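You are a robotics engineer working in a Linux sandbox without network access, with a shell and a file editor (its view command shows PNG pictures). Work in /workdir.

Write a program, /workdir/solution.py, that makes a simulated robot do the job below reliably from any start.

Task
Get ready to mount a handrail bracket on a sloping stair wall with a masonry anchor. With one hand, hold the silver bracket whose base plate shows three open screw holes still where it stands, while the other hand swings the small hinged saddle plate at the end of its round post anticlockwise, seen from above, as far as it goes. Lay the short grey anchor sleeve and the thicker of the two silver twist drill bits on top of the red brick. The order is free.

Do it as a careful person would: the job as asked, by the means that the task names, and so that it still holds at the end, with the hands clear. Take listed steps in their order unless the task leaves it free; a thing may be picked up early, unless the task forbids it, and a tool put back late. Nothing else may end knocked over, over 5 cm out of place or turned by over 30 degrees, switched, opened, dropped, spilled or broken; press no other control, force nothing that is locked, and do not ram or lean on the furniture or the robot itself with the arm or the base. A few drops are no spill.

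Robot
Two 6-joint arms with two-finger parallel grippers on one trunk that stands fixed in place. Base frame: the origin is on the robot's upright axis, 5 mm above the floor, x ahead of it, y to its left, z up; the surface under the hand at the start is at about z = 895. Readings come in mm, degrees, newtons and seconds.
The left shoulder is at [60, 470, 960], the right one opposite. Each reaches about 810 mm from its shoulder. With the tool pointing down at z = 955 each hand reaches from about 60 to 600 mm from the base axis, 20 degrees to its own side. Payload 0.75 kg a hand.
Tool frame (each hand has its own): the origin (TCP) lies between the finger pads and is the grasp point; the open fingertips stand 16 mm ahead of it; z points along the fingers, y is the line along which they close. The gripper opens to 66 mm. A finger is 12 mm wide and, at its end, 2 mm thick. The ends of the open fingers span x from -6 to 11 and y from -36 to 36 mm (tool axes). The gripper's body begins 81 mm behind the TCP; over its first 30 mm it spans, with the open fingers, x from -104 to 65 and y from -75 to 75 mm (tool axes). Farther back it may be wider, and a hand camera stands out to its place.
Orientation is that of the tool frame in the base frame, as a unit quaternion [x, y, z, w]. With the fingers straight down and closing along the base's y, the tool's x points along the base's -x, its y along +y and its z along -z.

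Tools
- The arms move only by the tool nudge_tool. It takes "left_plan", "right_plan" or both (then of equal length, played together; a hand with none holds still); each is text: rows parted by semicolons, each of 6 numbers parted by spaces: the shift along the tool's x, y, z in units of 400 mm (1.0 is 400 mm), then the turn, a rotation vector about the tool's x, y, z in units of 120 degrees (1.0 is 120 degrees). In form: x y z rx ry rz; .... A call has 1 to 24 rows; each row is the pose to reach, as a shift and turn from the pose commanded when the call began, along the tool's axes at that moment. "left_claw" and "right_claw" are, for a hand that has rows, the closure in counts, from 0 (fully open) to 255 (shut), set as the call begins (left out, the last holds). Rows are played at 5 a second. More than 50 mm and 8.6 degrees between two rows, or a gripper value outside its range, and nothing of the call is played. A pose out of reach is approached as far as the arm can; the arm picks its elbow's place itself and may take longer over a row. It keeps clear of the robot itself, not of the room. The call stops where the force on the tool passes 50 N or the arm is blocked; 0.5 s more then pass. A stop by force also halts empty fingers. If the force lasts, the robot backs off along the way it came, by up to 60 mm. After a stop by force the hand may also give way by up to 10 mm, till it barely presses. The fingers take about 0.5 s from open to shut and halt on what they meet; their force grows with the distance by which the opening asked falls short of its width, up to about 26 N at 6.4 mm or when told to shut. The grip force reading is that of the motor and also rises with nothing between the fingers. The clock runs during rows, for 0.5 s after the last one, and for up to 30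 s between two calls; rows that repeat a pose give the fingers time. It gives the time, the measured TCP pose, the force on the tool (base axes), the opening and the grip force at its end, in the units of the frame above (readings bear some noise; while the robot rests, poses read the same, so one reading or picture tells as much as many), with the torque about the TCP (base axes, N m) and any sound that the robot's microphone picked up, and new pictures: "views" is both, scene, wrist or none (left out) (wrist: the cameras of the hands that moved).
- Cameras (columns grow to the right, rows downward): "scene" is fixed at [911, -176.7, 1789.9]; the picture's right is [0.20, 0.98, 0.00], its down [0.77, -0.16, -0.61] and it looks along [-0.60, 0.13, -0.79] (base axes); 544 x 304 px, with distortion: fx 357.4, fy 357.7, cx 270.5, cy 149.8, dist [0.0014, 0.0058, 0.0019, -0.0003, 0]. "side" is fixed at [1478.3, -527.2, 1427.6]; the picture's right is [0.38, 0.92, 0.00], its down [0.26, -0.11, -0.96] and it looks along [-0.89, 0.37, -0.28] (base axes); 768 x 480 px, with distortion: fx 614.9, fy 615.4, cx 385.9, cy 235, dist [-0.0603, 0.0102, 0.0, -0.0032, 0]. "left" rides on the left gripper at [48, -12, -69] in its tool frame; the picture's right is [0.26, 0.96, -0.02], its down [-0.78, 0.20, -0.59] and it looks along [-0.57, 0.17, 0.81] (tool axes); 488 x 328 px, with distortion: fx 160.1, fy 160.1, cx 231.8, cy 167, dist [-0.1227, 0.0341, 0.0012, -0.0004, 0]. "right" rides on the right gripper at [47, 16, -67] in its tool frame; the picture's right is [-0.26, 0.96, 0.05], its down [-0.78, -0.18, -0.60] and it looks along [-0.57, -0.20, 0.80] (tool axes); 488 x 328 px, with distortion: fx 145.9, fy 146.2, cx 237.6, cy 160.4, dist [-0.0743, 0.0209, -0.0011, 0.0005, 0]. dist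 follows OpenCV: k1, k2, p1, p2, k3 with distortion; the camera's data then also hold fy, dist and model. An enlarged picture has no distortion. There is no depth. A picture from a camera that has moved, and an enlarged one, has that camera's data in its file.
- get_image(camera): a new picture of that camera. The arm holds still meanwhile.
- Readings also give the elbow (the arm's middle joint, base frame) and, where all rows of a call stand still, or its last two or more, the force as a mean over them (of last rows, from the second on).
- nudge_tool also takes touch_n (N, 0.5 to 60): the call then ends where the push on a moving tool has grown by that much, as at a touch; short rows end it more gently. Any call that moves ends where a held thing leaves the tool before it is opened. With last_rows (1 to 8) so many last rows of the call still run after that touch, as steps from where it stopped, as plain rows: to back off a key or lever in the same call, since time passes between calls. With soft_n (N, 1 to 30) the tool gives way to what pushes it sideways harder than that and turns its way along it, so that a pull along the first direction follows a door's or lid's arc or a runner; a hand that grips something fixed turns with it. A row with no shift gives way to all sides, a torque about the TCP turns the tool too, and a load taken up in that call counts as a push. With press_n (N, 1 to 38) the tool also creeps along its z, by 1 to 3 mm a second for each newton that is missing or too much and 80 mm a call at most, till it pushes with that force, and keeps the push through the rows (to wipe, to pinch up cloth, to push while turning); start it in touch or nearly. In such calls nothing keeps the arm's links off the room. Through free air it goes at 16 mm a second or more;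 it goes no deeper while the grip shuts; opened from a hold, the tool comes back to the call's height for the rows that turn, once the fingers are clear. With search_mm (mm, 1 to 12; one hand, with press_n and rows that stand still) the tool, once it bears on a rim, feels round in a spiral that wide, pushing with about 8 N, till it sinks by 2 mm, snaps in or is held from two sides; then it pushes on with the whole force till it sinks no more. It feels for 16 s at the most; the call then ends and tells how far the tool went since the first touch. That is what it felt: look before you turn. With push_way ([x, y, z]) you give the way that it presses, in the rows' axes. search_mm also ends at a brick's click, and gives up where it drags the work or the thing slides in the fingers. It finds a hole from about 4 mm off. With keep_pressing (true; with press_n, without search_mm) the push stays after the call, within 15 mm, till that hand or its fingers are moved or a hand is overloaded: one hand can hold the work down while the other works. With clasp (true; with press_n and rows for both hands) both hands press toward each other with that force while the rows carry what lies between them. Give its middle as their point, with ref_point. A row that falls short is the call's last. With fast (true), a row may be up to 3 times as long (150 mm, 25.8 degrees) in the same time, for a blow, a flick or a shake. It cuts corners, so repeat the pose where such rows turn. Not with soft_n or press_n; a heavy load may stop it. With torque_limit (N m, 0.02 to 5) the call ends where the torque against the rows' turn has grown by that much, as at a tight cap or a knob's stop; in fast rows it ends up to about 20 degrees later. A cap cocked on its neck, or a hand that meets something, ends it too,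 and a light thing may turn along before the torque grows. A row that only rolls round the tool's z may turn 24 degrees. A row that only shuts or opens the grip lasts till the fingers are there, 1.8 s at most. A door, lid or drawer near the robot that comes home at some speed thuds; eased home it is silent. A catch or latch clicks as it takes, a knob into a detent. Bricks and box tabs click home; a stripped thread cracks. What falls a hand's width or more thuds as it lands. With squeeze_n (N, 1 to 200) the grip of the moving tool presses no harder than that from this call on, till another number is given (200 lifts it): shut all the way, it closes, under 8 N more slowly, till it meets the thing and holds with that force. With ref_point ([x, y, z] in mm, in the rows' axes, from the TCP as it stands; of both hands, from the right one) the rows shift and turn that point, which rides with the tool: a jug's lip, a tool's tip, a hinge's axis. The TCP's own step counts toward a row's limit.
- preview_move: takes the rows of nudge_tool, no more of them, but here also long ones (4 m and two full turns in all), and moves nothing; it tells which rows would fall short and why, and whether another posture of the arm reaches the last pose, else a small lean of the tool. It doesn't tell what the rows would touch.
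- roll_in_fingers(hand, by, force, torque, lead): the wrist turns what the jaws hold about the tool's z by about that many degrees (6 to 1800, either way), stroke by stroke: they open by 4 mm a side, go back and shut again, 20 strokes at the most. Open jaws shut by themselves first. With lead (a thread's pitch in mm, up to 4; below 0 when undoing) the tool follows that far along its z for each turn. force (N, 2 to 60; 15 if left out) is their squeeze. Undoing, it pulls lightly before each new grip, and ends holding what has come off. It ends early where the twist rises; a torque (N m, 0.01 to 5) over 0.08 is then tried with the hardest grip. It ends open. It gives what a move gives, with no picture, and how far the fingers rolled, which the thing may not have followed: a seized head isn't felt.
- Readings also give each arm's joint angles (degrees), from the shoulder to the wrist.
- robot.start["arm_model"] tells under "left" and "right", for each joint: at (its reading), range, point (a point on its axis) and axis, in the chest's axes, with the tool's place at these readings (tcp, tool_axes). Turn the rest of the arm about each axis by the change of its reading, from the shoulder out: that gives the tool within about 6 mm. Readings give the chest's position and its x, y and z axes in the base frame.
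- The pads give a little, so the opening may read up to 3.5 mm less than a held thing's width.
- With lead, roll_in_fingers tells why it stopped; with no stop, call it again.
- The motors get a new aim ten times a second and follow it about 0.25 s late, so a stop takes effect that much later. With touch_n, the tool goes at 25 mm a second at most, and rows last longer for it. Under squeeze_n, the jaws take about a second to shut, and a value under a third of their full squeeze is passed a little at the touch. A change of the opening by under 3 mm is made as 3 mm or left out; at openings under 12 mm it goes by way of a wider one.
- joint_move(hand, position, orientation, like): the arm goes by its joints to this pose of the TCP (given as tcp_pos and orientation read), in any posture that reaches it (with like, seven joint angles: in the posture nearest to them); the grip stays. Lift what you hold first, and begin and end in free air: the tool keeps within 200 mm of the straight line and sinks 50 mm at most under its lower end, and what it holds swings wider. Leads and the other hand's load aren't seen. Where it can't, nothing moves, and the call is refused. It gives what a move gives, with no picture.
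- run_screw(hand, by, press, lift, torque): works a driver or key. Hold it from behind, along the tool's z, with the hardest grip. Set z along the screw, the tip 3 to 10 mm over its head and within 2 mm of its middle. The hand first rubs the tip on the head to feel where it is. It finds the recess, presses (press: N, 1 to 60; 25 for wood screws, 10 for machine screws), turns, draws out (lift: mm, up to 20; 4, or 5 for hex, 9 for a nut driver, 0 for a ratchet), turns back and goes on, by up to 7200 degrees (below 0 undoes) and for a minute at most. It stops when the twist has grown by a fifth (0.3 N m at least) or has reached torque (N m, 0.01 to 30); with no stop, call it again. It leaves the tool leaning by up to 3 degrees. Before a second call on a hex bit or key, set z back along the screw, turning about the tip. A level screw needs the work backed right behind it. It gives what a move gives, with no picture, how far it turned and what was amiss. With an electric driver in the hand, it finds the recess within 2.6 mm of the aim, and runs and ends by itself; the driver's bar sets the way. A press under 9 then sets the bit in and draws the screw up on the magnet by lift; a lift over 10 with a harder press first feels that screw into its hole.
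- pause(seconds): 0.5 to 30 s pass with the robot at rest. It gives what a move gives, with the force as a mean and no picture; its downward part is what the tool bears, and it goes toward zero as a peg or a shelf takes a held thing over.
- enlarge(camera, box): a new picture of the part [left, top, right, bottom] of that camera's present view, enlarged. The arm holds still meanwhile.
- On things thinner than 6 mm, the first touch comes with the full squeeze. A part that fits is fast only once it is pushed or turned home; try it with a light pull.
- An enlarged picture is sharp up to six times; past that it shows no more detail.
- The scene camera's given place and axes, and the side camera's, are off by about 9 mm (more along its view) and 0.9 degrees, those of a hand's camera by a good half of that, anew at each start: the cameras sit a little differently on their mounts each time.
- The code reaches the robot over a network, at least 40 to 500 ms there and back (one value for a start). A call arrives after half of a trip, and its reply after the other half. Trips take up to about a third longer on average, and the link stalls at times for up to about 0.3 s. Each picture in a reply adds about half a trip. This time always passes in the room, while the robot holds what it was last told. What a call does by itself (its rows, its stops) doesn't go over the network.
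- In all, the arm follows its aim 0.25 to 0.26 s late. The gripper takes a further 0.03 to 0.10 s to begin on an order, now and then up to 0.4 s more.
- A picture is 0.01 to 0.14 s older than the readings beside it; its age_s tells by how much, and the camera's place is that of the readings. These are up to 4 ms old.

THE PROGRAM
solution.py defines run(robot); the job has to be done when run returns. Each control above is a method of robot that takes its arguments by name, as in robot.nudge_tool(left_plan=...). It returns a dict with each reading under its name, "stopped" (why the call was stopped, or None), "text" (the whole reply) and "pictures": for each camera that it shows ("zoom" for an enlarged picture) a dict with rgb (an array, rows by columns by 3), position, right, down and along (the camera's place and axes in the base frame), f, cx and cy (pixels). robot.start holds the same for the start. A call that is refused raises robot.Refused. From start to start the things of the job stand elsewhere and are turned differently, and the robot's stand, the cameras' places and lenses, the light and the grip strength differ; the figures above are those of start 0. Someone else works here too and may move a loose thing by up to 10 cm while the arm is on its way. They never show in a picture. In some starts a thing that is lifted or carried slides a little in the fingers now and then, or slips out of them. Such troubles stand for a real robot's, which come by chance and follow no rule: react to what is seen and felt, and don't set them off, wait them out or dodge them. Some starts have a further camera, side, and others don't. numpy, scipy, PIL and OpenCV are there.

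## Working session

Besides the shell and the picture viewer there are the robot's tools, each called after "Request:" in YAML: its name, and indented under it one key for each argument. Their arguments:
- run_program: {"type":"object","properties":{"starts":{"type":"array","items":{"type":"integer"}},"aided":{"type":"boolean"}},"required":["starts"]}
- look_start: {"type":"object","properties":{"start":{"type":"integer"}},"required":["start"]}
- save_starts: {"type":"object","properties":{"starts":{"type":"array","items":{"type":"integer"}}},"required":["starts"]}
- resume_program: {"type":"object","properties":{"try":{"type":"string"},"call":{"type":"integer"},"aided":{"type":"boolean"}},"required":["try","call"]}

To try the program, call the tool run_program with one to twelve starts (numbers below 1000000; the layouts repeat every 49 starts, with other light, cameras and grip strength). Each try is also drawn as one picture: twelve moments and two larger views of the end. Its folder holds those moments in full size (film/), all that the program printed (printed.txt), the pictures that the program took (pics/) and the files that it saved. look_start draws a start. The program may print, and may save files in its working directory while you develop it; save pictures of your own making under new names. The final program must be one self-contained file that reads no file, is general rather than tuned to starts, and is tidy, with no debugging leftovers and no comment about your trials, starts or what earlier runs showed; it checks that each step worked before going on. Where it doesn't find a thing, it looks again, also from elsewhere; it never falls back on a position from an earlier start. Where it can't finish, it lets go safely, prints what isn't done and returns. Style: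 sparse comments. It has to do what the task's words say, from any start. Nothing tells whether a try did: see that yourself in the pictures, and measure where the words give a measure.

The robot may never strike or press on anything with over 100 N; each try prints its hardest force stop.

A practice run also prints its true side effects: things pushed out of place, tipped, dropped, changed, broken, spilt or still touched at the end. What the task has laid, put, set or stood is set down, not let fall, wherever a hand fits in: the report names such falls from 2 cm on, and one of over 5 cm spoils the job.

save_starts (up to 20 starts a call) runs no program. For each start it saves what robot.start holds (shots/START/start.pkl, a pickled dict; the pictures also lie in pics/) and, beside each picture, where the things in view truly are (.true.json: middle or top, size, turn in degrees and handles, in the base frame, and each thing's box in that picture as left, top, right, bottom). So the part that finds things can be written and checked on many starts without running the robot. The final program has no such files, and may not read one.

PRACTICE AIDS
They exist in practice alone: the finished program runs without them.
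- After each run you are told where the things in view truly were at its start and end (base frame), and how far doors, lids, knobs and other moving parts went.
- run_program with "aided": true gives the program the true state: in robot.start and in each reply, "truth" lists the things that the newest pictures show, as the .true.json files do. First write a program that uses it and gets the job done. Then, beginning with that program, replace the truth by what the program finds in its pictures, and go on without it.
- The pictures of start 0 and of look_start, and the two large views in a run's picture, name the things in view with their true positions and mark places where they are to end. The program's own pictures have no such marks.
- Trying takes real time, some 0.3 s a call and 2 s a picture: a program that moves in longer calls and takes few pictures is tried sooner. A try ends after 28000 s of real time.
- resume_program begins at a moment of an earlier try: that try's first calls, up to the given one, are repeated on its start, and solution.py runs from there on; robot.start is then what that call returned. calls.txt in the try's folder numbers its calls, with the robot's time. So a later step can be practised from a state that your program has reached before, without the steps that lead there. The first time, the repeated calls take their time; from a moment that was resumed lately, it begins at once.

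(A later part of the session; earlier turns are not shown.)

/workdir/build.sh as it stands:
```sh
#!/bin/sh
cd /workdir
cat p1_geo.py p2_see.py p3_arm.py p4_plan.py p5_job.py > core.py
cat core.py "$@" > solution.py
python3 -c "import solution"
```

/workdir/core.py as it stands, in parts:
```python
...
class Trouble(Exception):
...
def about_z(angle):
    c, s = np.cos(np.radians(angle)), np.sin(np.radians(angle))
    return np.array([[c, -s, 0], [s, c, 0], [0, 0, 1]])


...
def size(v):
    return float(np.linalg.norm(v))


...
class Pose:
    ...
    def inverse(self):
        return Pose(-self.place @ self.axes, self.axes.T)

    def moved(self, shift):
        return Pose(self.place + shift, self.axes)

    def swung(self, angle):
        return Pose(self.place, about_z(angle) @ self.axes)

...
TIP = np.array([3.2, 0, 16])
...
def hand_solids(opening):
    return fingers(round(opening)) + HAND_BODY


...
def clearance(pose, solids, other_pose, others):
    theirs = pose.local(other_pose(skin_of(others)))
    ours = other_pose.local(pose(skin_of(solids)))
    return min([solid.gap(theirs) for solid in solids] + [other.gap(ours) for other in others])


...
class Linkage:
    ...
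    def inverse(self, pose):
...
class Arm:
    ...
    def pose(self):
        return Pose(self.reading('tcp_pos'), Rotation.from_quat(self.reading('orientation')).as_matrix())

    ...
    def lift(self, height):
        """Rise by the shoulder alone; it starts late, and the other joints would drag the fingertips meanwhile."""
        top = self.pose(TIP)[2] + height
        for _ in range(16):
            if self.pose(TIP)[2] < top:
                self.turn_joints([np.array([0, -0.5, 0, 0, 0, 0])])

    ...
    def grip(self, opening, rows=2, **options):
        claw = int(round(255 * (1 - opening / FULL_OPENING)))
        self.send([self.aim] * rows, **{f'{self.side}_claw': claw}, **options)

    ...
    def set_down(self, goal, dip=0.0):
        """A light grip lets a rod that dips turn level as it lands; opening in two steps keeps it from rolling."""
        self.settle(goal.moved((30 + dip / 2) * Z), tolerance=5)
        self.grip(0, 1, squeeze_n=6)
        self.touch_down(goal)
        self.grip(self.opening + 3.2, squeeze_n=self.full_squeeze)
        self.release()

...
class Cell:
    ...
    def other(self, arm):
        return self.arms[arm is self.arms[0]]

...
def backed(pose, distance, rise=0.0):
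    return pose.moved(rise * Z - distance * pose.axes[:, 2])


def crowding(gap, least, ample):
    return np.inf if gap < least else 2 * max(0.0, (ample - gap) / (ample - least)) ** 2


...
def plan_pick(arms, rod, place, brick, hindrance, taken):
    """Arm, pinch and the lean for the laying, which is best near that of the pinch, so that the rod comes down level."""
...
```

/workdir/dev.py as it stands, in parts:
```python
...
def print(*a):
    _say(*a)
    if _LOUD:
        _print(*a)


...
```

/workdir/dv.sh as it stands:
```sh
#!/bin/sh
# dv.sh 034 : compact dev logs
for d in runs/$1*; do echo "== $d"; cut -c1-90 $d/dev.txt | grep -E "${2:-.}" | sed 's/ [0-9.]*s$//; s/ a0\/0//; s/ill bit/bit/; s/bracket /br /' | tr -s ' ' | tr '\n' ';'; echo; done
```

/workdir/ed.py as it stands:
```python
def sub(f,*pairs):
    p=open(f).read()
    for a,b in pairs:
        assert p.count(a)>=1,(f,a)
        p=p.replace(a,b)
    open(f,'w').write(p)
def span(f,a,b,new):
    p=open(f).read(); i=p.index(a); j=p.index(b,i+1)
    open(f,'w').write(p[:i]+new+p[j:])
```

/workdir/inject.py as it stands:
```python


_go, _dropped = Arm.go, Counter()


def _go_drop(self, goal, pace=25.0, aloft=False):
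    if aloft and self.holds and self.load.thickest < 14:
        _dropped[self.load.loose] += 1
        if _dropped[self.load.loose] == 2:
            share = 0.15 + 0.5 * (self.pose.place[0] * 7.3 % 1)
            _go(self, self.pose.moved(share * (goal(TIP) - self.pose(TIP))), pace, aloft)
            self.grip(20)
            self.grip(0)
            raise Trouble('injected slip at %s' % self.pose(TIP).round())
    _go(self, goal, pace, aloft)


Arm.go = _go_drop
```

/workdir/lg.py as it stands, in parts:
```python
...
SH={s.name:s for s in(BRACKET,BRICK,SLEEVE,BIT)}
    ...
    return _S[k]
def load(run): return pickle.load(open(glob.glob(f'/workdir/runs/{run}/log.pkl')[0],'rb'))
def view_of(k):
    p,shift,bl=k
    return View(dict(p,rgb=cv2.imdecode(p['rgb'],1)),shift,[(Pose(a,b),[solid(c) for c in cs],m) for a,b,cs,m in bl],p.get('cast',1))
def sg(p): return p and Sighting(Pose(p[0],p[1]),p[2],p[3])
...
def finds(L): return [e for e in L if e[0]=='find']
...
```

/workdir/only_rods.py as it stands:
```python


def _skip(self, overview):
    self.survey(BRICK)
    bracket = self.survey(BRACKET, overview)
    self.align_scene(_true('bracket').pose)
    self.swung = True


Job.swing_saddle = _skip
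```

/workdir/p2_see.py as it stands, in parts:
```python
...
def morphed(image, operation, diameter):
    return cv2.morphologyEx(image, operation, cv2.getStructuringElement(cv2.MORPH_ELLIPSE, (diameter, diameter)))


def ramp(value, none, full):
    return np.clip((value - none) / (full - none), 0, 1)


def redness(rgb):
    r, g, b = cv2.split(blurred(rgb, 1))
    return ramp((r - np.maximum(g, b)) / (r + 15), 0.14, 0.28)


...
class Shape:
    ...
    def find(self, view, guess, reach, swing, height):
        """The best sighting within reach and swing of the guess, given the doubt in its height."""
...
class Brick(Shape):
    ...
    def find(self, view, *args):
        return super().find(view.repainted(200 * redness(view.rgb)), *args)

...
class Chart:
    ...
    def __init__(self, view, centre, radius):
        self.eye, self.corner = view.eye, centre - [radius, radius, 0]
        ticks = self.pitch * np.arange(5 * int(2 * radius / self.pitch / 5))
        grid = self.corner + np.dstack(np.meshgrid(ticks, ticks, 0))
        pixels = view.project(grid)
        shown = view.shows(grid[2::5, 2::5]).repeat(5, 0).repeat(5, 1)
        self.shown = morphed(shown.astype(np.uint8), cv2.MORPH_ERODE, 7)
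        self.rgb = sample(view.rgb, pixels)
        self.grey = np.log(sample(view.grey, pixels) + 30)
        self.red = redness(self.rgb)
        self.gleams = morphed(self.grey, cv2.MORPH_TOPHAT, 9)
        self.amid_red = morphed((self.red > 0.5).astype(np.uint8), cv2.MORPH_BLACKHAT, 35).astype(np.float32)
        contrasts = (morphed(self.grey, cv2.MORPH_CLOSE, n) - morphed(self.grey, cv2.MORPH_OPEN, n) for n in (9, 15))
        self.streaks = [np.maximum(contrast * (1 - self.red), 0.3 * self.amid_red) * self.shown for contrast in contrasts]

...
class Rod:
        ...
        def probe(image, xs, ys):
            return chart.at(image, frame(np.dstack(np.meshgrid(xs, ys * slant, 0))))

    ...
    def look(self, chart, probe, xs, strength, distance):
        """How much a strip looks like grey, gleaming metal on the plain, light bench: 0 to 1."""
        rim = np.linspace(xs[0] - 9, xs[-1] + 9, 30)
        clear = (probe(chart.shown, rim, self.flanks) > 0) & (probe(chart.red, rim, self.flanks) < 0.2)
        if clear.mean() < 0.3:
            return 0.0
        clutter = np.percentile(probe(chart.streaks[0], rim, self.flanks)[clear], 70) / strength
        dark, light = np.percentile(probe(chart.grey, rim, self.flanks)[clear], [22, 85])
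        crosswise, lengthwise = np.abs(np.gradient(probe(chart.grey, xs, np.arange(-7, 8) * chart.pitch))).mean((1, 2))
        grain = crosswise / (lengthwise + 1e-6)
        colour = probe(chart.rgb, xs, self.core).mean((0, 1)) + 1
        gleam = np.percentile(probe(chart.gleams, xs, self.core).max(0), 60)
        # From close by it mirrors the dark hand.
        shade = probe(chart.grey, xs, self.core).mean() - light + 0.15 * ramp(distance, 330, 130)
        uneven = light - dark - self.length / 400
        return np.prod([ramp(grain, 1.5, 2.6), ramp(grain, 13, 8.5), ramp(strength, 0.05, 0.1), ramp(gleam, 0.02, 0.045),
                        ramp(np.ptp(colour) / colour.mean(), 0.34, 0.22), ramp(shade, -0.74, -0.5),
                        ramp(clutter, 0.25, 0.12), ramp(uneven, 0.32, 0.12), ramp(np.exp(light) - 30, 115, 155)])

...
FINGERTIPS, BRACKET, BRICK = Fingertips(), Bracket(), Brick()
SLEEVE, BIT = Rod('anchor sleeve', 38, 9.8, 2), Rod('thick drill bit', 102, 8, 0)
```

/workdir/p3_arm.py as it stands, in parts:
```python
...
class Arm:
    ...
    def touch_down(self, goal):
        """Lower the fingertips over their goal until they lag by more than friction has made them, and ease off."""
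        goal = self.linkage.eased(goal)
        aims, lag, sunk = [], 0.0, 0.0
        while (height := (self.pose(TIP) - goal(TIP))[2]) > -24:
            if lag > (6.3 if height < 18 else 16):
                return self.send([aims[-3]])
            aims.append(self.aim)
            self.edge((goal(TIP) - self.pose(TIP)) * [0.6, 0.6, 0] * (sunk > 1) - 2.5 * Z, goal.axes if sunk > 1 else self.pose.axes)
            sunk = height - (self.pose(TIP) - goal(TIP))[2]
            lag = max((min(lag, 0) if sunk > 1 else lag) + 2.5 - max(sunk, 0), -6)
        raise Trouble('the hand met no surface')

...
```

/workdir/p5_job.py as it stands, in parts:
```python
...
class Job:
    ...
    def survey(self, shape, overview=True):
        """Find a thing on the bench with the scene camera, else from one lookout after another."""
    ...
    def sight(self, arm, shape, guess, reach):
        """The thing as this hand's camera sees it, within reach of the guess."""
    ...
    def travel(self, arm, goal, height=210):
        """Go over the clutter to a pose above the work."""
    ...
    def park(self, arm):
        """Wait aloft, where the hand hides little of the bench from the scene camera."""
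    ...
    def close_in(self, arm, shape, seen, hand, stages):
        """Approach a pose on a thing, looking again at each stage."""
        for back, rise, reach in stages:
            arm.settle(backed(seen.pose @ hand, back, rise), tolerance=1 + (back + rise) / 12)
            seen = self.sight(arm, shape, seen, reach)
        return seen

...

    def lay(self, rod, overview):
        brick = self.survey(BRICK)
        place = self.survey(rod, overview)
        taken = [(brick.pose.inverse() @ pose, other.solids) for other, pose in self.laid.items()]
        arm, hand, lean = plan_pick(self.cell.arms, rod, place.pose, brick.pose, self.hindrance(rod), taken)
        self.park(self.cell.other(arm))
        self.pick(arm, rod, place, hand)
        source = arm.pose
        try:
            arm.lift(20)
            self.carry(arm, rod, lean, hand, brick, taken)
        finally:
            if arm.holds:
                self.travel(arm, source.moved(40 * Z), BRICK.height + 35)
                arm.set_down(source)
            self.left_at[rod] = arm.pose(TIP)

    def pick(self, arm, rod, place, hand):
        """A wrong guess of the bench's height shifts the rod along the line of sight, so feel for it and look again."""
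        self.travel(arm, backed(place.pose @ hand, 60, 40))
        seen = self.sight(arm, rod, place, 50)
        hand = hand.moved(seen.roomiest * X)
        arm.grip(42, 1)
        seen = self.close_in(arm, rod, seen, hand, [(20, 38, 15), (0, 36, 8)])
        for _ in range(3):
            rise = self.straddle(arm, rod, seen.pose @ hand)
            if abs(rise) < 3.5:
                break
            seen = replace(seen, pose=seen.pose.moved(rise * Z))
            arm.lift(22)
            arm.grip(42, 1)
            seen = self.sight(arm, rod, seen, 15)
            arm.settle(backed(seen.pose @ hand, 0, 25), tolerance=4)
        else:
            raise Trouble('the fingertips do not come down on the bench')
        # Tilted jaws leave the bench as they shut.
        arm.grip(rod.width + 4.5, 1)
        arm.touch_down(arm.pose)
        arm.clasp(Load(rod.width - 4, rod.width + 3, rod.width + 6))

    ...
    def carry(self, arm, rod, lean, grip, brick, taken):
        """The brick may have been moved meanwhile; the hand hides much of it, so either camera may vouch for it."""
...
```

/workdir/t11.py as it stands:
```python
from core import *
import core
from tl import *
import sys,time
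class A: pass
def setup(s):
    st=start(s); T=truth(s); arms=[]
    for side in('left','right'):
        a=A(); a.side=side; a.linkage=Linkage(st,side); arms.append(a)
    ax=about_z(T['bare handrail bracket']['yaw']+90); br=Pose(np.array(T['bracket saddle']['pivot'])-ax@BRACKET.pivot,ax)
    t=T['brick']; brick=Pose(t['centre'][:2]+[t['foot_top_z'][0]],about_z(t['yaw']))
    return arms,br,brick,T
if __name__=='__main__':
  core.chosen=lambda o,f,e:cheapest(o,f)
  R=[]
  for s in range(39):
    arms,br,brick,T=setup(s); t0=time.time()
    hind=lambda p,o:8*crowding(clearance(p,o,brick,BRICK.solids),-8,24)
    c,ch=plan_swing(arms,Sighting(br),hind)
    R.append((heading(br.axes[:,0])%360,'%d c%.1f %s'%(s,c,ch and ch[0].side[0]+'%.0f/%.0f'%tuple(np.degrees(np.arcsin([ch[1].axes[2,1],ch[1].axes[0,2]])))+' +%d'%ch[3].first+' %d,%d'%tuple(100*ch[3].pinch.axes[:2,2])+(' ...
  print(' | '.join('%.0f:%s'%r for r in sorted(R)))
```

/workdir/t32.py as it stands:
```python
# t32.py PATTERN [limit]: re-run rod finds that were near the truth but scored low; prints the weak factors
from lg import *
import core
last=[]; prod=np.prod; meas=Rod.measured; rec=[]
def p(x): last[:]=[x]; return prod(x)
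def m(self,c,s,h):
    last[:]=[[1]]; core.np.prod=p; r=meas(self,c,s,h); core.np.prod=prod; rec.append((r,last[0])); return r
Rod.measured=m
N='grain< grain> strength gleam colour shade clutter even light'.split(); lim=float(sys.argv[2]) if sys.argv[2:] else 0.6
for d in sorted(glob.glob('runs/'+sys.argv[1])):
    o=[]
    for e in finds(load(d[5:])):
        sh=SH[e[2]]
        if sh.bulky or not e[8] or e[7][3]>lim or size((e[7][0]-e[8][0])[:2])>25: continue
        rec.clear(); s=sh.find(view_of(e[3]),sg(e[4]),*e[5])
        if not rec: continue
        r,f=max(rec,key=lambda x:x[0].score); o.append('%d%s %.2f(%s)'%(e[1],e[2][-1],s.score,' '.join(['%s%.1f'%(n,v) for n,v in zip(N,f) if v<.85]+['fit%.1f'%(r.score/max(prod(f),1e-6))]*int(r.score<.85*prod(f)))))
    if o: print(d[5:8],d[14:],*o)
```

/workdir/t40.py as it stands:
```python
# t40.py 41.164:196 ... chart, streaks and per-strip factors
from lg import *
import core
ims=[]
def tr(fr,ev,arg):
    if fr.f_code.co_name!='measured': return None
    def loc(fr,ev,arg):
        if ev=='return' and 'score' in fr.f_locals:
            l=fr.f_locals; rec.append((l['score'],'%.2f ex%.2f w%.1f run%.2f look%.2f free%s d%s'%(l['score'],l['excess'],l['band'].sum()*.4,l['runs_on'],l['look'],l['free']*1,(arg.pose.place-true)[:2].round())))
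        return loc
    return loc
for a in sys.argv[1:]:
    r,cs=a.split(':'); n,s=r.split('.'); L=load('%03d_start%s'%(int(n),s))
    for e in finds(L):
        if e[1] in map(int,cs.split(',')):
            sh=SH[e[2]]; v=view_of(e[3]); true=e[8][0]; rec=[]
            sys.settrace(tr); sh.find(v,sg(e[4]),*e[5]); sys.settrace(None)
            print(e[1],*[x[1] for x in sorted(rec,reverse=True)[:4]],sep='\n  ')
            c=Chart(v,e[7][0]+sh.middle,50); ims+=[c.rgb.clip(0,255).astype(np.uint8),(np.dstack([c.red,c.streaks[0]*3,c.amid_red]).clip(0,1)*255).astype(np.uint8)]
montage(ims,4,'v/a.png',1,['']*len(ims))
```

View /workdir/v/a.png

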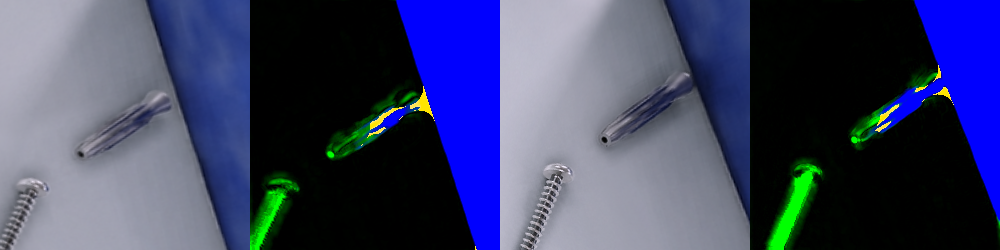

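```bash
cd /workdir && cat > t41.py <<'E'
# t41.py TAG : re-run all logged rod finds of recent aided runs -> ev_TAG.pkl ; t41.py A B compares
from lg import *
from multiprocessing import Pool
def one(d):
    o=[]
    for e in finds(load(d[5:])):
        sh=SH[e[2]]
        if sh.bulky or not e[8]: continue
        g=sg(e[4]); g.on_red=g.pose.place[2]>935
        s=sh.find(view_of(e[3]),g,*e[5]); o.append((d[6:8]+'.'+d[14:]+':%d'%e[1],e[2][-1],g.on_red,s.score,size((s.pose.place-e[8][0])[:2]),size(g.pose.place-e[8][0])<e[5][0]+15 and g.on_red==(e[8][0][2]>935)))
    return o
if len(sys.argv)==2:
    ds=[d for d in sorted(glob.glob('runs/0[34]*')) if glob.glob(d+'/log.pkl') and int(d[5:8])>=34]
    with Pool(2) as p: R=sum(p.map(one,ds),[])
    pickle.dump(R,open('ev_%s.pkl'%sys.argv[1],'wb'))
else:
    A,B=[{r[0]+r[1]:r for r in pickle.load(open('ev_%s.pkl'%t,'rb'))} for t in sys.argv[1:]]
    for D in A,B:
        for red in 0,1:
            t=np.array([r[3]*(r[4]<28) for k,r in D.items() if r[5] and r[2]==red and k in A]); print('red',red,len(t),'mean %.3f'%t.mean(),'<.55:',sum(t<.55),'<.25:',sum(t<.25),'false>.4:',sum(r[3]>.4 and r[4]>28 and r[2]==red for r in D.values()),end=' | ')
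        print()
    print(*['%s%s %.2f>%.2f(%.0f)'%(k,'R'*int(a[2]),a[3],B[k][3],B[k][4]) for k,a in A.items() if abs(a[3]-B[k][3])>.15],sep='; ')
E
time python3 t41.py a && python3 - <<'E'
from ed import *
sub('p2_see.py',("        self.red = redness(self.rgb)\n","        # Narrow streaks of red are only mirrored.\n        self.red = morphed(redness(self.rgb), cv2.MORPH_OPEN, 17)\n"))
E
./build.sh dev.py only_rods.py inject.py; python3 t41.py b; python3 t41.py a b
```

```text
red 0 336 mean 0.901 <.55: 25 <.25: 23 false>.4: 5 | red 1 106 mean 0.934 <.55: 6 <.25: 2 false>.4: 1 | 
red 0 336 mean 0.905 <.55: 25 <.25: 22 false>.4: 5 | red 1 106 mean 0.936 <.55: 6 <.25: 2 false>.4: 1 | 
41.164:192e 0.77>0.94(14); 41.164:229e 0.72>0.90(14); 41.164:233e 0.08>0.30(3); 41.164:276e 0.76>0.94(14); 41.164:322e 0.80>0.95(14); 41.167:288e 0.78>0.98(5)
real	2m35.929s
user	5m1.552s
sys	0m3.463s
```

```bash
cd /workdir && python3 t40.py 41.164:196,233; python3 - <<'E'
import pickle
B=pickle.load(open('ev_b.pkl','rb'))
print(*['%s%s%s %.2f(%.0f)'%(r[0],r[1],'R'*int(r[2]),r[3],r[4]) for r in B if r[5] and r[3]*(r[4]<28)<.55 or r[3]>.4 and r[4]>28],sep='; ')
E
```

```text
196
  0.14 ex0.05 w8.8 run0.01 look0.15 free[1 1] d[-1.  3.]
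  0.13 ex0.04 w9.0 run0.01 look0.13 free[1 1] d[-1.  3.]
  0.09 ex0.02 w8.7 run0.01 look0.09 free[1 1] d[-1.  3.]
  0.06 ex-0.45 w8.4 run0.17 look0.95 free[1 1] d[-8.  8.]
233
  0.30 ex0.06 w8.8 run0.01 look0.31 free[1 1] d[-1.  3.]
  0.30 ex0.06 w8.8 run0.01 look0.31 free[1 1] d[-2.  3.]
  0.27 ex0.04 w8.8 run0.01 look0.27 free[1 1] d[-1.  3.]
  0.25 ex0.02 w8.9 run0.01 look0.25 free[1 1] d[-1.  3.]
34.107:274eR 0.00(74); 34.107:279eR 0.98(29); 34.114:210e 0.81(41); 34.114:230e 0.77(41); 34.84:126t 0.50(189); 34.84:175t 0.50(4); 34.84:340e 0.45(5); 35.104:72t 0.00(22); 35.116:192tR 0.50(2); 35.116:285tR 0.50(2); 38.116:93tR 0.50(3); 38.116:185tR 0.50(3); 39.104:15t 0.00(18); 40.104:15t 0.00(18); 41.164:179e 0.02(187); 41.164:185e 0.00(181); 41.164:196e 0.14(3); 41.164:233e 0.30(3); 41.164:263e 0.00(179); 41.164:269e 0.00(8); 41.164:280e 0.10(3); 41.164:309e 0.00(187); 41.164:315e 0.00(178); 41.164:326e 0.13(4); 41.164:363e 0.06(3); 41.166:105t 0.00(109); 41.166:109t 0.00(57); 41.167:97t 0.00(47); 41.167:103t 0.50(178); 41.167:272e 0.00(113); 41.167:274e 0.50(165)
```

View /workdir/v/a.png

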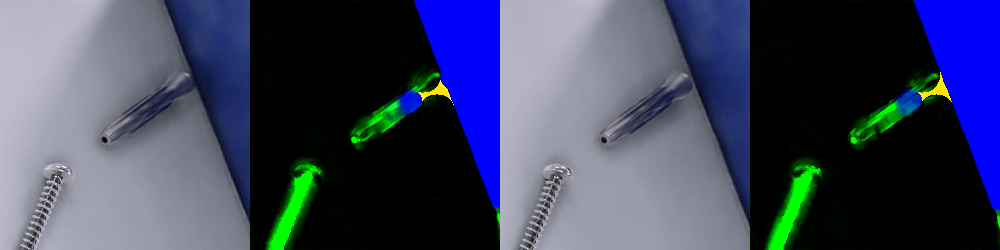

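```bash
cd /workdir && python3 t32.py '041_start164' 0.7; python3 - <<'E'
from ed import *
sub('p2_see.py',("cv2.MORPH_OPEN, 17)","cv2.MORPH_OPEN, 23)"),
("        colour = probe(chart.rgb, xs, self.core).mean((0, 1)) + 1\n","""        colour = probe(chart.rgb, xs, self.core).mean((0, 1)) + 1
        by_brick = ramp(probe(chart.red, 2 * rim, 3 * self.flanks).mean(), 0.1, 0.3)
"""),
("        # From close by it mirrors the dark hand.\n","        # It mirrors a brick beside it and, from close by, the dark hand.\n        tint = np.ptp(colour) / colour.mean() - 0.15 * by_brick\n"),
("+ 0.15 * ramp(distance, 330, 130)","+ 0.15 * (by_brick + ramp(distance, 330, 130))"),
("ramp(np.ptp(colour) / colour.mean(), 0.34, 0.22)","ramp(tint, 0.34, 0.22)"))
E
./build.sh dev.py only_rods.py inject.py; python3 t41.py c; python3 t41.py b c
```

```text
041 164 196e 0.14(colour0.3 even0.6) 233e 0.30(colour0.4 even0.7) 280e 0.10(colour0.2 even0.6) 315e 0.00(strength0.4 clutter0.4 light0.6 fit0.0) 326e 0.13(colour0.2 even0.8) 363e 0.06(colour0.1 even0.7)
red 0 336 mean 0.905 <.55: 25 <.25: 22 false>.4: 5 | red 1 106 mean 0.936 <.55: 6 <.25: 2 false>.4: 1 | 
red 0 336 mean 0.914 <.55: 21 <.25: 19 false>.4: 6 | red 1 106 mean 0.921 <.55: 6 <.25: 2 false>.4: 1 | 
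35.104:197e 0.72>1.00(6); 39.104:144e 0.72>1.00(10); 39.116:192eR 1.00>0.80(1); 40.104:142e 0.72>1.00(10); 41.164:102tR 1.00>0.77(3); 41.164:196e 0.14>0.60(3); 41.164:207tR 1.00>0.74(3); 41.164:233e 0.30>0.76(3); 41.164:245tR 1.00>0.74(3); 41.164:280e 0.10>0.58(3); 41.164:326e 0.13>0.82(3); 41.164:337tR 1.00>0.78(3); 41.164:363e 0.06>0.69(3); 41.164:374tR 1.00>0.75(3)
```

```bash
cd /workdir && python3 - <<'E'
from ed import *
sub('p2_see.py',("cv2.MORPH_OPEN, 23)","cv2.MORPH_OPEN, 17)"))
span('p5_job.py','    def lay(self','        for _ in range(3):\n            rise =','''    def lay(self, rod, overview):
        brick = self.survey(BRICK)
        taken = [(brick.pose.inverse() @ pose, other.solids) for other, pose in self.laid.items()]
        arm, hand, lean, seen = self.approach(rod, self.survey(rod, overview), brick, taken)
        self.pick(arm, rod, seen, hand)
        source = arm.pose
        try:
            arm.lift(20)
            self.carry(arm, rod, lean, hand, brick, taken)
        finally:
            if arm.holds:
                self.travel(arm, source.moved(40 * Z), BRICK.height + 50)
                arm.set_down(source)
            self.left_at[rod] = arm.pose(TIP)

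    def approach(self, rod, seen, brick, taken):
        """Bring a hand over the rod; plan anew if from there it is seen to be more in the way of other things."""
        hindrance = self.hindrance(rod)
        for _ in range(3):
            arm, hand, lean = plan_pick(self.cell.arms, rod, seen.pose, brick.pose, hindrance, taken)
            self.park(self.cell.other(arm))
            self.travel(arm, backed(seen.pose @ hand, 60, 40))
            guess, seen = seen, self.sight(arm, rod, seen, 50)
            planned, found = (hindrance(one.pose @ hand, hand_solids(rod.width + 10)) for one in (guess, seen))
            if found < planned + 4:
                return arm, hand, lean, seen
        raise Trouble('the fingers have no room beside it')

    def pick(self, arm, rod, seen, hand):
        """A wrong guess of the bench's height shifts the rod along the line of sight, so feel for it and look again."""
        hand = hand.moved(seen.roomiest * X)
        arm.grip(42, 1)
        seen = self.close_in(arm, rod, seen, hand, [(20, 38, 15), (0, 36, 8)])
''')
E
./build.sh dev.py only_rods.py inject.py; python3 t41.py c; python3 t41.py b c; cat > t42.py <<'E'
# pick plans for rods lying along / across the brick's near wall
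from t11 import *
for s in (17,19,20,9):
  arms,br,brick,T=setup(s); o='%d'%s
  n=brick.axes[:,1]*-np.sign(brick.axes[0,1])
  hind=lambda p,o:8*sum(crowding(clearance(p,o,a,b.solids),-8,24) for a,b in((brick,BRICK),(br,BRACKET)))
  for rod,yaw,d in((BIT,0,6),(BIT,0,12),(BIT,0,18),(BIT,0,26),(BIT,0,36),(SLEEVE,90,20),(SLEEVE,45,17)):
    place=Pose(brick.place+n*(51+d),brick.axes).swung(yaw)
    try: a,g,l=plan_pick(arms,rod,place,brick,hind,[])
    except Hopeless: o+=' | none'; continue
    o+=' | %d/%d l%.0f t%.0f g%.0f,%.0f'%(yaw,d,np.degrees(np.arctan2(g.axes[2,0],-g.axes[2,2])),np.degrees(np.arcsin(g.axes[2,1])),clearance(place@g,hand_solids(18),brick,BRICK.solids),clearance(backed(place@g,0,36),hand_solids(42),brick,BRICK.solids))
  print(o)
E
python3 t42.py
```

```text
red 0 336 mean 0.905 <.55: 25 <.25: 22 false>.4: 5 | red 1 106 mean 0.936 <.55: 6 <.25: 2 false>.4: 1 | 
red 0 336 mean 0.916 <.55: 20 <.25: 18 false>.4: 5 | red 1 106 mean 0.936 <.55: 6 <.25: 2 false>.4: 1 | 
35.104:197e 0.72>1.00(6); 39.104:144e 0.72>1.00(10); 40.104:142e 0.72>1.00(10); 41.164:196e 0.14>0.60(3); 41.164:233e 0.30>0.76(3); 41.164:280e 0.10>0.57(3); 41.164:326e 0.13>0.82(3); 41.164:363e 0.06>0.67(3)
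17 | 0/6 l6 t-20 g-7,-15 | 0/12 l0 t-15 g-6,-9 | 0/18 l12 t-15 g-2,-6 | 0/26 l18 t-10 g1,-2 | 0/36 l18 t-5 g7,4 | 90/20 l-24 t0 g15,15 | 45/17 l36 t0 g6,-2
19 | 0/6 l-6 t20 g-7,-15 | 0/12 l-6 t15 g-7,-10 | 0/18 l-12 t15 g-2,-6 | 0/26 l18 t-10 g1,-2 | 0/36 l24 t-5 g6,4 | 90/20 l30 t0 g13,16 | 45/17 l36 t0 g6,-2
20 | 0/6 l0 t20 g-6,-15 | 0/12 l0 t15 g-6,-9 | 0/18 l0 t15 g-0,-6 | 0/26 l0 t-10 g3,-2 | 0/36 l0 t10 g13,7 | 90/20 l18 t0 g15,15 | 45/17 l-30 t10 g5,-2
9 | 0/6 l18 t-25 g-6,-15 | 0/12 l24 t-20 g-6,-10 | 0/18 l24 t-20 g0,-5 | 0/26 l30 t-15 g3,-2 | 0/36 l30 t-15 g13,7 | 90/20 l36 t0 g14,16 | 45/17 l36 t0 g6,-2
```

```bash
cd /workdir && python3 - <<'E'
from ed import *
sub('p5_job.py',("        seen = self.close_in(arm, rod, seen, hand, [(20, 38, 15), (0, 36, 8)])\n","        seen = self.close_in(arm, rod, seen, hand.moved(-30 * hand.axes[1, 2] * Y), [(20, 38, 15), (0, 36, 8)])\n"))
E
cat > inject2.py <<'E'


_survey, _carry, _shifted, _rng = Job.survey, Job.carry, set(), np.random.default_rng()


def _off(seen):
    d = about_z(_rng.uniform(0, 360)) @ X * _rng.uniform(35, 100)
    print('injected stale place: off by', d.round())
    return replace(seen, pose=seen.pose.moved(d).swung(_rng.uniform(-15, 15)))


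def _survey2(self, shape, overview=True):
    seen = _survey(self, shape, overview)
    if shape is not BRICK and shape not in _shifted:
        _shifted.add(shape)
        seen = self.known[shape] = _off(seen)
    return seen


def _carry2(self, arm, rod, lean, grip, brick, taken):
    if rod.name not in _shifted:
        _shifted.add(rod.name)
        brick = self.known[BRICK] = _off(brick)
    return _carry(self, arm, rod, lean, grip, brick, taken)


Job.survey, Job.carry = _survey2, _carry2
E
./build.sh dev.py inject2.py
```

```text
(no output)
```

Request:
run_program:
  starts: [169,170,172,163]
  aided: true

```text
start 169: the program ran to its end; ended at 288 s after 238 calls; force stops 0; side effects: none; picture: runs/042_start169/film.png
truly, at the start (base frame, mm): bare handrail bracket middle [340.0, 126.0, 930.0], turned -174.0 degrees; bracket saddle middle [347.0, 60.0, 959.0], turned to -0.0 degrees (shut -40.0, open 40.0); lead anchor middle [434.0, 160.0, 898.0], turned -112.0 degrees; brick middle [590.0, 154.0, 926.0], turned 90.0 degrees; thick masonry bit middle [464.0, 136.0, 897.0], turned -28.0 degrees; pointed pan-head screw middle [425.0, 205.0, 897.0], turned 29.0 degrees; machine screw middle [516.0, -42.0, 897.0], turned 69.0 degrees; machine screw middle [522.0, -18.0, 897.0], turned 87.0 degrees; concrete screw middle [523.0, -144.0, 898.0], turned -67.0 degrees; concrete screw middle [525.0, -153.0, 898.0], turned -63.0 degrees; concrete screw middle [524.0, -163.0, 898.0], turned -58.0 degrees; thin masonry bit middle [535.0, -265.0, 896.0], turned -59.0 degrees; bracket cover plate middle [633.0, -129.0, 897.0], turned 11.0 degrees
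truly, at the end (base frame, mm): bare handrail bracket middle [339.0, 126.0, 930.0], turned -173.0 degrees; bracket saddle middle [351.0, 61.0, 959.0], turned to 40.0 degrees (shut -40.0, open 40.0); lead anchor middle [588.0, 135.0, 963.0], turned -119.0 degrees; brick middle [590.0, 154.0, 926.0], turned 90.0 degrees; thick masonry bit middle [575.0, 189.0, 962.0], turned -96.0 degrees; drill speed slider middle [460.0, -479.0, 1136.0], slid to 0.0 (shut 0.0, open 12.0); hammer drill middle [468.0, -477.0, 1034.0], turned 101.0 degrees; drill direction switch middle [482.0, -474.0, 1073.0], slid to -0.0 (shut -5.0, open 5.0); drill mode collar middle [524.0, -466.0, 1103.0], turned to 45.0 degrees (shut 0.0, open 90.0); drill trigger middle [500.0, -471.0, 1056.0], slid to -0.0 (shut 0.0, open 8.0); drill chuck middle [556.0, -460.0, 1103.0], turned to 0.0 degrees (shut 0.0, open 150.0); pointed pan-head screw middle [425.0, 205.0, 897.0], turned 29.0 degrees; battery pack middle [490.0, -473.0, 918.0], turned 101.0 degrees; thin masonry bit middle [535.0, -265.0, 896.0], turned -59.0 degrees; blow-out pump middle [303.0, 602.0, 914.0], turned -173.0 degrees; concrete screw middle [524.0, -163.0, 898.0], turned -58.0 degrees
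truly, parts that move: bracket saddle turns from -40 (shut) to 40 (open) degrees: -0 at the start, -0 to 40 on the way, 40 at the end; drill speed slider slides from 0 (shut) to 12 (open) mm: 0 at the start, 0 to 0 on the way, 0 at the end; drill direction switch slides from -5 (shut) to 5 (open) mm: -0 at the start, -0 to -0 on the way, -0 at the end; drill mode collar turns from 0 (shut) to 90 (open) degrees: 45 at the start, 45 to 45 on the way, 45 at the end; drill trigger slides from 0 (shut) to 8 (open) mm: -0 at the start, -0 to -0 on the way, -0 at the end; drill chuck turns from 0 (shut) to 150 (open) degrees: 0 at the start, 0 to 0 on the way, 0 at the end
injected stale place: off by [41.  0.  0.]
injected stale place: off by [42.  1.  0.]
injected stale place: off by [41. 35.  0.]
thick drill bit: a move fell short: stopped in row 18 (left hand): the held thing left the tool; the commanded pose is now the measured one
injected stale place: off by [ 44. -53.   0.]
injected stale place: off by [49. 14.  0.]

start 170: the program ran to its end; ended at 432 s after 338 calls; force stops 0; side effects: none; picture: runs/042_start170/film.png
truly, at the start (base frame, mm): bare handrail bracket middle [339.0, 125.0, 932.0], turned 112.0 degrees; bracket saddle middle [277.0, 100.0, 961.0], turned to 0.0 degrees (shut -40.0, open 40.0); lead anchor middle [454.0, 258.0, 900.0], turned -111.0 degrees; brick middle [591.0, 256.0, 928.0], turned -79.0 degrees; thick masonry bit middle [485.0, 235.0, 899.0], turned -27.0 degrees; drill speed slider middle [499.0, -384.0, 1139.0], slid to 0.0 (shut 0.0, open 12.0); hammer drill middle [502.0, -377.0, 1036.0], turned 156.0 degrees; drill direction switch middle [508.0, -363.0, 1076.0], slid to -0.0 (shut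 -5.0, open 5.0); drill trigger middle [516.0, -346.0, 1058.0], slid to -0.0 (shut 0.0, open 8.0); drill mode collar middle [525.0, -324.0, 1105.0], turned to 45.0 degrees (shut 0.0, open 90.0); pointed pan-head screw middle [444.0, 303.0, 900.0], turned 31.0 degrees; drill chuck middle [539.0, -294.0, 1105.0], turned to 0.0 degrees (shut 0.0, open 150.0); safety goggles middle [490.0, -590.0, 928.0], turned 111.0 degrees; battery pack middle [511.0, -356.0, 920.0], turned 156.0 degrees; pack release button middle [535.0, -303.0, 915.0], turned to -0.0 degrees (shut 0.0, open 12.0); machine screw middle [546.0, 82.0, 899.0], turned 89.0 degrees
truly, at the end (base frame, mm): bare handrail bracket middle [340.0, 126.0, 932.0], turned 114.0 degrees; bracket saddle middle [282.0, 97.0, 961.0], turned to 40.0 degrees (shut -40.0, open 40.0); lead anchor middle [599.0, 235.0, 965.0], turned 133.0 degrees; brick middle [588.0, 258.0, 928.0], turned -79.0 degrees; thick masonry bit middle [583.0, 287.0, 964.0], turned -48.0 degrees; drill speed slider middle [499.0, -384.0, 1139.0], slid to 0.0 (shut 0.0, open 12.0); hammer drill middle [502.0, -377.0, 1036.0], turned 156.0 degrees; drill direction switch middle [508.0, -363.0, 1076.0], slid to -0.0 (shut -5.0, open 5.0); drill mode collar middle [525.0, -324.0, 1105.0], turned to 45.0 degrees (shut 0.0, open 90.0); drill trigger middle [516.0, -346.0, 1058.0], slid to -0.0 (shut 0.0, open 8.0); drill chuck middle [539.0, -294.0, 1105.0], turned to 0.0 degrees (shut 0.0, open 150.0); pointed pan-head screw middle [444.0, 306.0, 900.0], turned 33.0 degrees; battery pack middle [511.0, -356.0, 920.0], turned 156.0 degrees; pack release button middle [535.0, -303.0, 915.0], turned to -0.0 degrees (shut 0.0, open 12.0)
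truly, parts that move: bracket saddle turns from -40 (shut) to 40 (open) degrees: 0 at the start, -0.2 to 40 on the way, 40 at the end; drill speed slider slides from 0 (shut) to 12 (open) mm: 0 at the start, 0 to 0 on the way, 0 at the end; drill direction switch slides from -5 (shut) to 5 (open) mm: -0 at the start, -0 to -0 on the way, -0 at the end; drill trigger slides from 0 (shut) to 8 (open) mm: -0 at the start, -0 to -0 on the way, -0 at the end; drill mode collar turns from 0 (shut) to 90 (open) degrees: 45 at the start, 45 to 45 on the way, 45 at the end; drill chuck turns from 0 (shut) to 150 (open) degrees: 0 at the start, 0 to 0 on the way, 0 at the end; pack release button turns from 0 (shut) to 12 (open) degrees: -0 at the start, -0 to -0 on the way, -0 at the end
injected stale place: off by [-51. -55.   0.]
injected stale place: off by [-75. -25.   0.]
thick drill bit: the left hand does not see the thick drill bit where it was
injected stale place: off by [89. 42.  0.]
injected stale place: off by [-41.  28.   0.]
injected stale place: off by [ 40. -80.   0.]

start 172: the program ran to its end; ended at 339 s after 304 calls; force stops 0; side effects: none; picture: runs/042_start172/film.png
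truly, at the start (base frame, mm): bare handrail bracket middle [356.0, 2.0, 940.0], turned 177.0 degrees; bracket saddle middle [353.0, -64.0, 969.0], turned to -0.0 degrees (shut -40.0, open 40.0); lead anchor middle [456.0, 129.0, 908.0], turned -121.0 degrees; brick middle [597.0, 146.0, 936.0], turned -94.0 degrees; thick masonry bit middle [482.0, 101.0, 907.0], turned -37.0 degrees; pointed pan-head screw middle [454.0, 175.0, 907.0], turned 21.0 degrees; concrete screw middle [498.0, -186.0, 907.0], turned -75.0 degrees; machine screw middle [507.0, -83.0, 907.0], turned 60.0 degrees; concrete screw middle [499.0, -194.0, 907.0], turned -71.0 degrees; concrete screw middle [497.0, -204.0, 907.0], turned -67.0 degrees; machine screw middle [516.0, -60.0, 907.0], turned 78.0 degrees; thin masonry bit middle [492.0, -306.0, 906.0], turned -67.0 degrees; bracket cover plate middle [609.0, -187.0, 906.0], turned 2.0 degrees; drill speed slider middle [393.0, -503.0, 1146.0], slid to 0.0 (shut 0.0, open 12.0); hammer drill middle [400.0, -501.0, 1044.0], turned 102.0 degrees; drill trigger middle [433.0, -494.0, 1065.0], slid to -0.0 (shut 0.0, open 8.0)
truly, at the end (base frame, mm): bare handrail bracket middle [355.0, 5.0, 940.0], turned 179.0 degrees; bracket saddle middle [357.0, -61.0, 969.0], turned to 40.0 degrees (shut -40.0, open 40.0); lead anchor middle [594.0, 129.0, 973.0], turned -124.0 degrees; brick middle [597.0, 146.0, 936.0], turned -94.0 degrees; thick masonry bit middle [598.0, 176.0, 972.0], turned -124.0 degrees; drill speed slider middle [393.0, -503.0, 1146.0], slid to 0.0 (shut 0.0, open 12.0); hammer drill middle [400.0, -501.0, 1044.0], turned 102.0 degrees; drill direction switch middle [415.0, -498.0, 1083.0], slid to -0.0 (shut -5.0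, open 5.0); drill mode collar middle [456.0, -489.0, 1113.0], turned to 45.0 degrees (shut 0.0, open 90.0); drill trigger middle [433.0, -494.0, 1065.0], slid to -0.0 (shut 0.0, open 8.0); drill chuck middle [488.0, -482.0, 1113.0], turned to 0.0 degrees (shut 0.0, open 150.0); battery pack middle [422.0, -496.0, 928.0], turned 102.0 degrees; thin masonry bit middle [492.0, -306.0, 906.0], turned -67.0 degrees; pack release button middle [479.0, -484.0, 923.0], turned to -0.0 degrees (shut 0.0, open 12.0); pointed pan-head screw middle [454.0, 175.0, 907.0], turned 21.0 degrees; concrete screw middle [497.0, -204.0, 907.0], turned -67.0 degrees
truly, parts that move: bracket saddle turns from -40 (shut) to 40 (open) degrees: -0 at the start, -0 to 40 on the way, 40 at the end; drill speed slider slides from 0 (shut) to 12 (open) mm: 0 at the start, 0 to 0 on the way, 0 at the end; drill trigger slides from 0 (shut) to 8 (open) mm: -0 at the start, -0 to -0 on the way, -0 at the end; drill mode collar turns from 0 (shut) to 90 (open) degrees: 45 at the start, 45 to 45 on the way, 45 at the end; drill chuck turns from 0 (shut) to 150 (open) degrees: 0 at the start, 0 to 0 on the way, 0 at the end; pack release button turns from 0 (shut) to 12 (open) degrees: -0 at the start, -0 to -0 on the way, -0 at the end; drill direction switch slides from -5 (shut) to 5 (open) mm: -0 at the start, -0 to -0 on the way, -0 at the end
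injected stale place: off by [16. 40.  0.]
injected stale place: off by [43.  4.  0.]
injected stale place: off by [-56. -50.   0.]
injected stale place: off by [ 80. -39.   0.]
injected stale place: off by [-51. -34.   0.]

start 163: the program ran to its end; ended at 343 s after 343 calls; force stops 0; side effects: none; picture: runs/042_start163/film.png
truly, at the start (base frame, mm): bare handrail bracket middle [402.0, -89.0, 933.0], turned 116.0 degrees; bracket saddle middle [342.0, -118.0, 962.0], turned to -0.0 degrees (shut -40.0, open 40.0); lead anchor middle [485.0, 55.0, 901.0], turned -113.0 degrees; brick middle [630.0, 114.0, 929.0], turned 112.0 degrees; thick masonry bit middle [515.0, 30.0, 900.0], turned -29.0 degrees; pointed pan-head screw middle [478.0, 100.0, 901.0], turned 28.0 degrees; machine screw middle [562.0, -149.0, 900.0], turned 67.0 degrees; machine screw middle [569.0, -125.0, 900.0], turned 86.0 degrees; concrete screw middle [567.0, -252.0, 901.0], turned -68.0 degrees; concrete screw middle [569.0, -261.0, 901.0], turned -64.0 degrees; concrete screw middle [568.0, -270.0, 901.0], turned -60.0 degrees
truly, at the end (base frame, mm): bare handrail bracket middle [403.0, -88.0, 933.0], turned 116.0 degrees; bracket saddle middle [346.0, -120.0, 962.0], turned to 40.0 degrees (shut -40.0, open 40.0); lead anchor middle [628.0, 72.0, 966.0], turned -104.0 degrees; brick middle [630.0, 114.0, 929.0], turned 112.0 degrees; thick masonry bit middle [606.0, 149.0, 965.0], turned 67.0 degrees; drill speed slider middle [514.0, -584.0, 1139.0], slid to 0.0 (shut 0.0, open 12.0); blow-out pump middle [365.0, 499.0, 917.0], turned -175.0 degrees; hammer drill middle [519.0, -589.0, 1037.0], turned 43.0 degrees; drill trigger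 middle [542.0, -614.0, 1059.0], slid to -0.0 (shut 0.0, open 8.0); drill mode collar middle [558.0, -631.0, 1106.0], turned to 45.0 degrees (shut 0.0, open 90.0)
truly, parts that move: bracket saddle turns from -40 (shut) to 40 (open) degrees: -0 at the start, -0 to 40 on the way, 40 at the end; drill speed slider slides from 0 (shut) to 12 (open) mm: 0 at the start, 0 to 0 on the way, 0 at the end; drill trigger slides from 0 (shut) to 8 (open) mm: -0 at the start, -0 to -0 on the way, -0 at the end; drill mode collar turns from 0 (shut) to 90 (open) degrees: 45 at the start, 45 to 45 on the way, 45 at the end; drill direction switch slides from -5 (shut) to 5 (open) mm: -0 at the start, -0 to -0 on the way, -0 at the end
injected stale place: off by [ 9. 44.  0.]
injected stale place: off by [-57. -60.   0.]
injected stale place: off by [43. 56.  0.]
injected stale place: off by [-39.  35.   0.]
injected stale place: off by [65.  1.  0.]
```

```bash
cd /workdir && python3 rl.py '042*'
```

```text
042 163  bit t-1 l-28 aim*:37,-11,0 read:46,-6,-3 rod:41,9,4
042 163 chor t0 l48 aim:-22,12,-19 read:-18,2,-7 rod:-36,17,6
042 169  bit t0 l-19 aim:50,10,43 read:46,13,44 rod:35,15,4
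042 169 chor t-0 l-31 aim*:-16,0,9 read:-20,2,8 rod:-20,1,8 end:-19,2,5
042 170  bit t1 l28 aim*:29,4,8 read:28,-1,7 rod:31,1,5
042 170 chor t11 l13 aim*:-21,0,8 read:-26,-5,5 rod:-20,-2,7 end:-25,-6,5
042 172  bit t1 l-23 aim*:28,1,7 read:30,0,0 rod:31,1,4
042 172 chor t1 l-29 aim*:-20,-1,6 read:-19,-3,0 rod:-17,2,5
```

```bash
cd /workdir; ./dv.sh 042_start163 | cut -c 600-; python3 rs.py '042*' | cut -d' ' -f1-3,7-
```

```text
 y1; 87 bit s0.99 d[-7 8 12] y2; 90 bit s0.50 d[-2 16 12] y3; 92 bit s0.50 d[ 1 19 12] y4;124 bit s1.00 d[ 2 10 6] y5;injected stale place: off by [43. 56. 0.];157 brick s0.84 d[ 6 6 11] y0;159 brick s0.91 d[ 6 6 11] y-0;160 brick* s0.82 d[-6 7 -3] y3;197 brick s0.85 d[ 8 7 12] y-2;201 bit s0.99 d[ 9 6 12] y0;202 brick s0.85 d[ 8 7 12] y-2;208 sleeve s1.00 d[ 9 8 11] y3;injected stale place: off by [-39. 35. 0.];213 sleeve s0.69 d[-13 30 11] y-2;216 sleeve s0.94 d[-3 28 11] y4;218 sleeve s0.95 d[ 2 27 11] y5;256 sleeve s1.00 d[ 7 27 -9] y6;injected stale place: off by [65. 1. 0.];289 brick s0.82 d[ 6 6 11] y0;291 brick s0.92 d[ 7 6 10] y-2;292 brick* s0.03 d[-1 -3 7] y-7;334 brick s0.86 d[ 8 7 12] y-2;338 bit s0.99 d[ 9 6 12] y0;339 brick s0.86 d[ 7 7 11] y-2;343 sleeve s0.99 d[ 8 6 11] y2;
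163  bit | 0:5 -1:4 -1:4 -2:4 -3:4 -3:4 -3:4 -3:4 w7.1/6N
163 chor w7.8/23N -1:13 -5:10 -7:7 -7:6 -8:6 -7:6 -7:6 -7:6 w8.5/6N
169  bit | 12:4 7:4 8:4 8:4 7:4 7:4 7:4 7:4 w8.3/7N
169 chor w7.7/33N 12:13 7:8 8:9 8:8 7:8 7:8 7:8 7:8 w8.3/7N
170  bit | 12:10 8:7 7:5 6:5 6:5 6:5 6:5 6:5 w7.2/8N
170 chor w8.0/21N 10:13 4:7 4:7 3:6 3:6 3:7 3:6 4:7 w8.4/7N
172  bit | 5:10 3:8 1:6 -0:4 -0:4 -0:4 -0:4 -0:4 w7.0/7N
172 chor w7.8/28N 5:9 3:8 1:5 0:5 -0:5 -0:5 -0:5 -0:5 w8.4/7N
```

```bash
cd /workdir && python3 - <<'E'
from ed import *
sub('p3_arm.py',("goal(TIP))[2]) > -24:","goal(TIP))[2]) > -40:"))
E
grep -n "> -40" p3_arm.py; ./build.sh dev.py
```

```text
231:        while (height := (self.pose(TIP) - goal(TIP))[2]) > -40:
```

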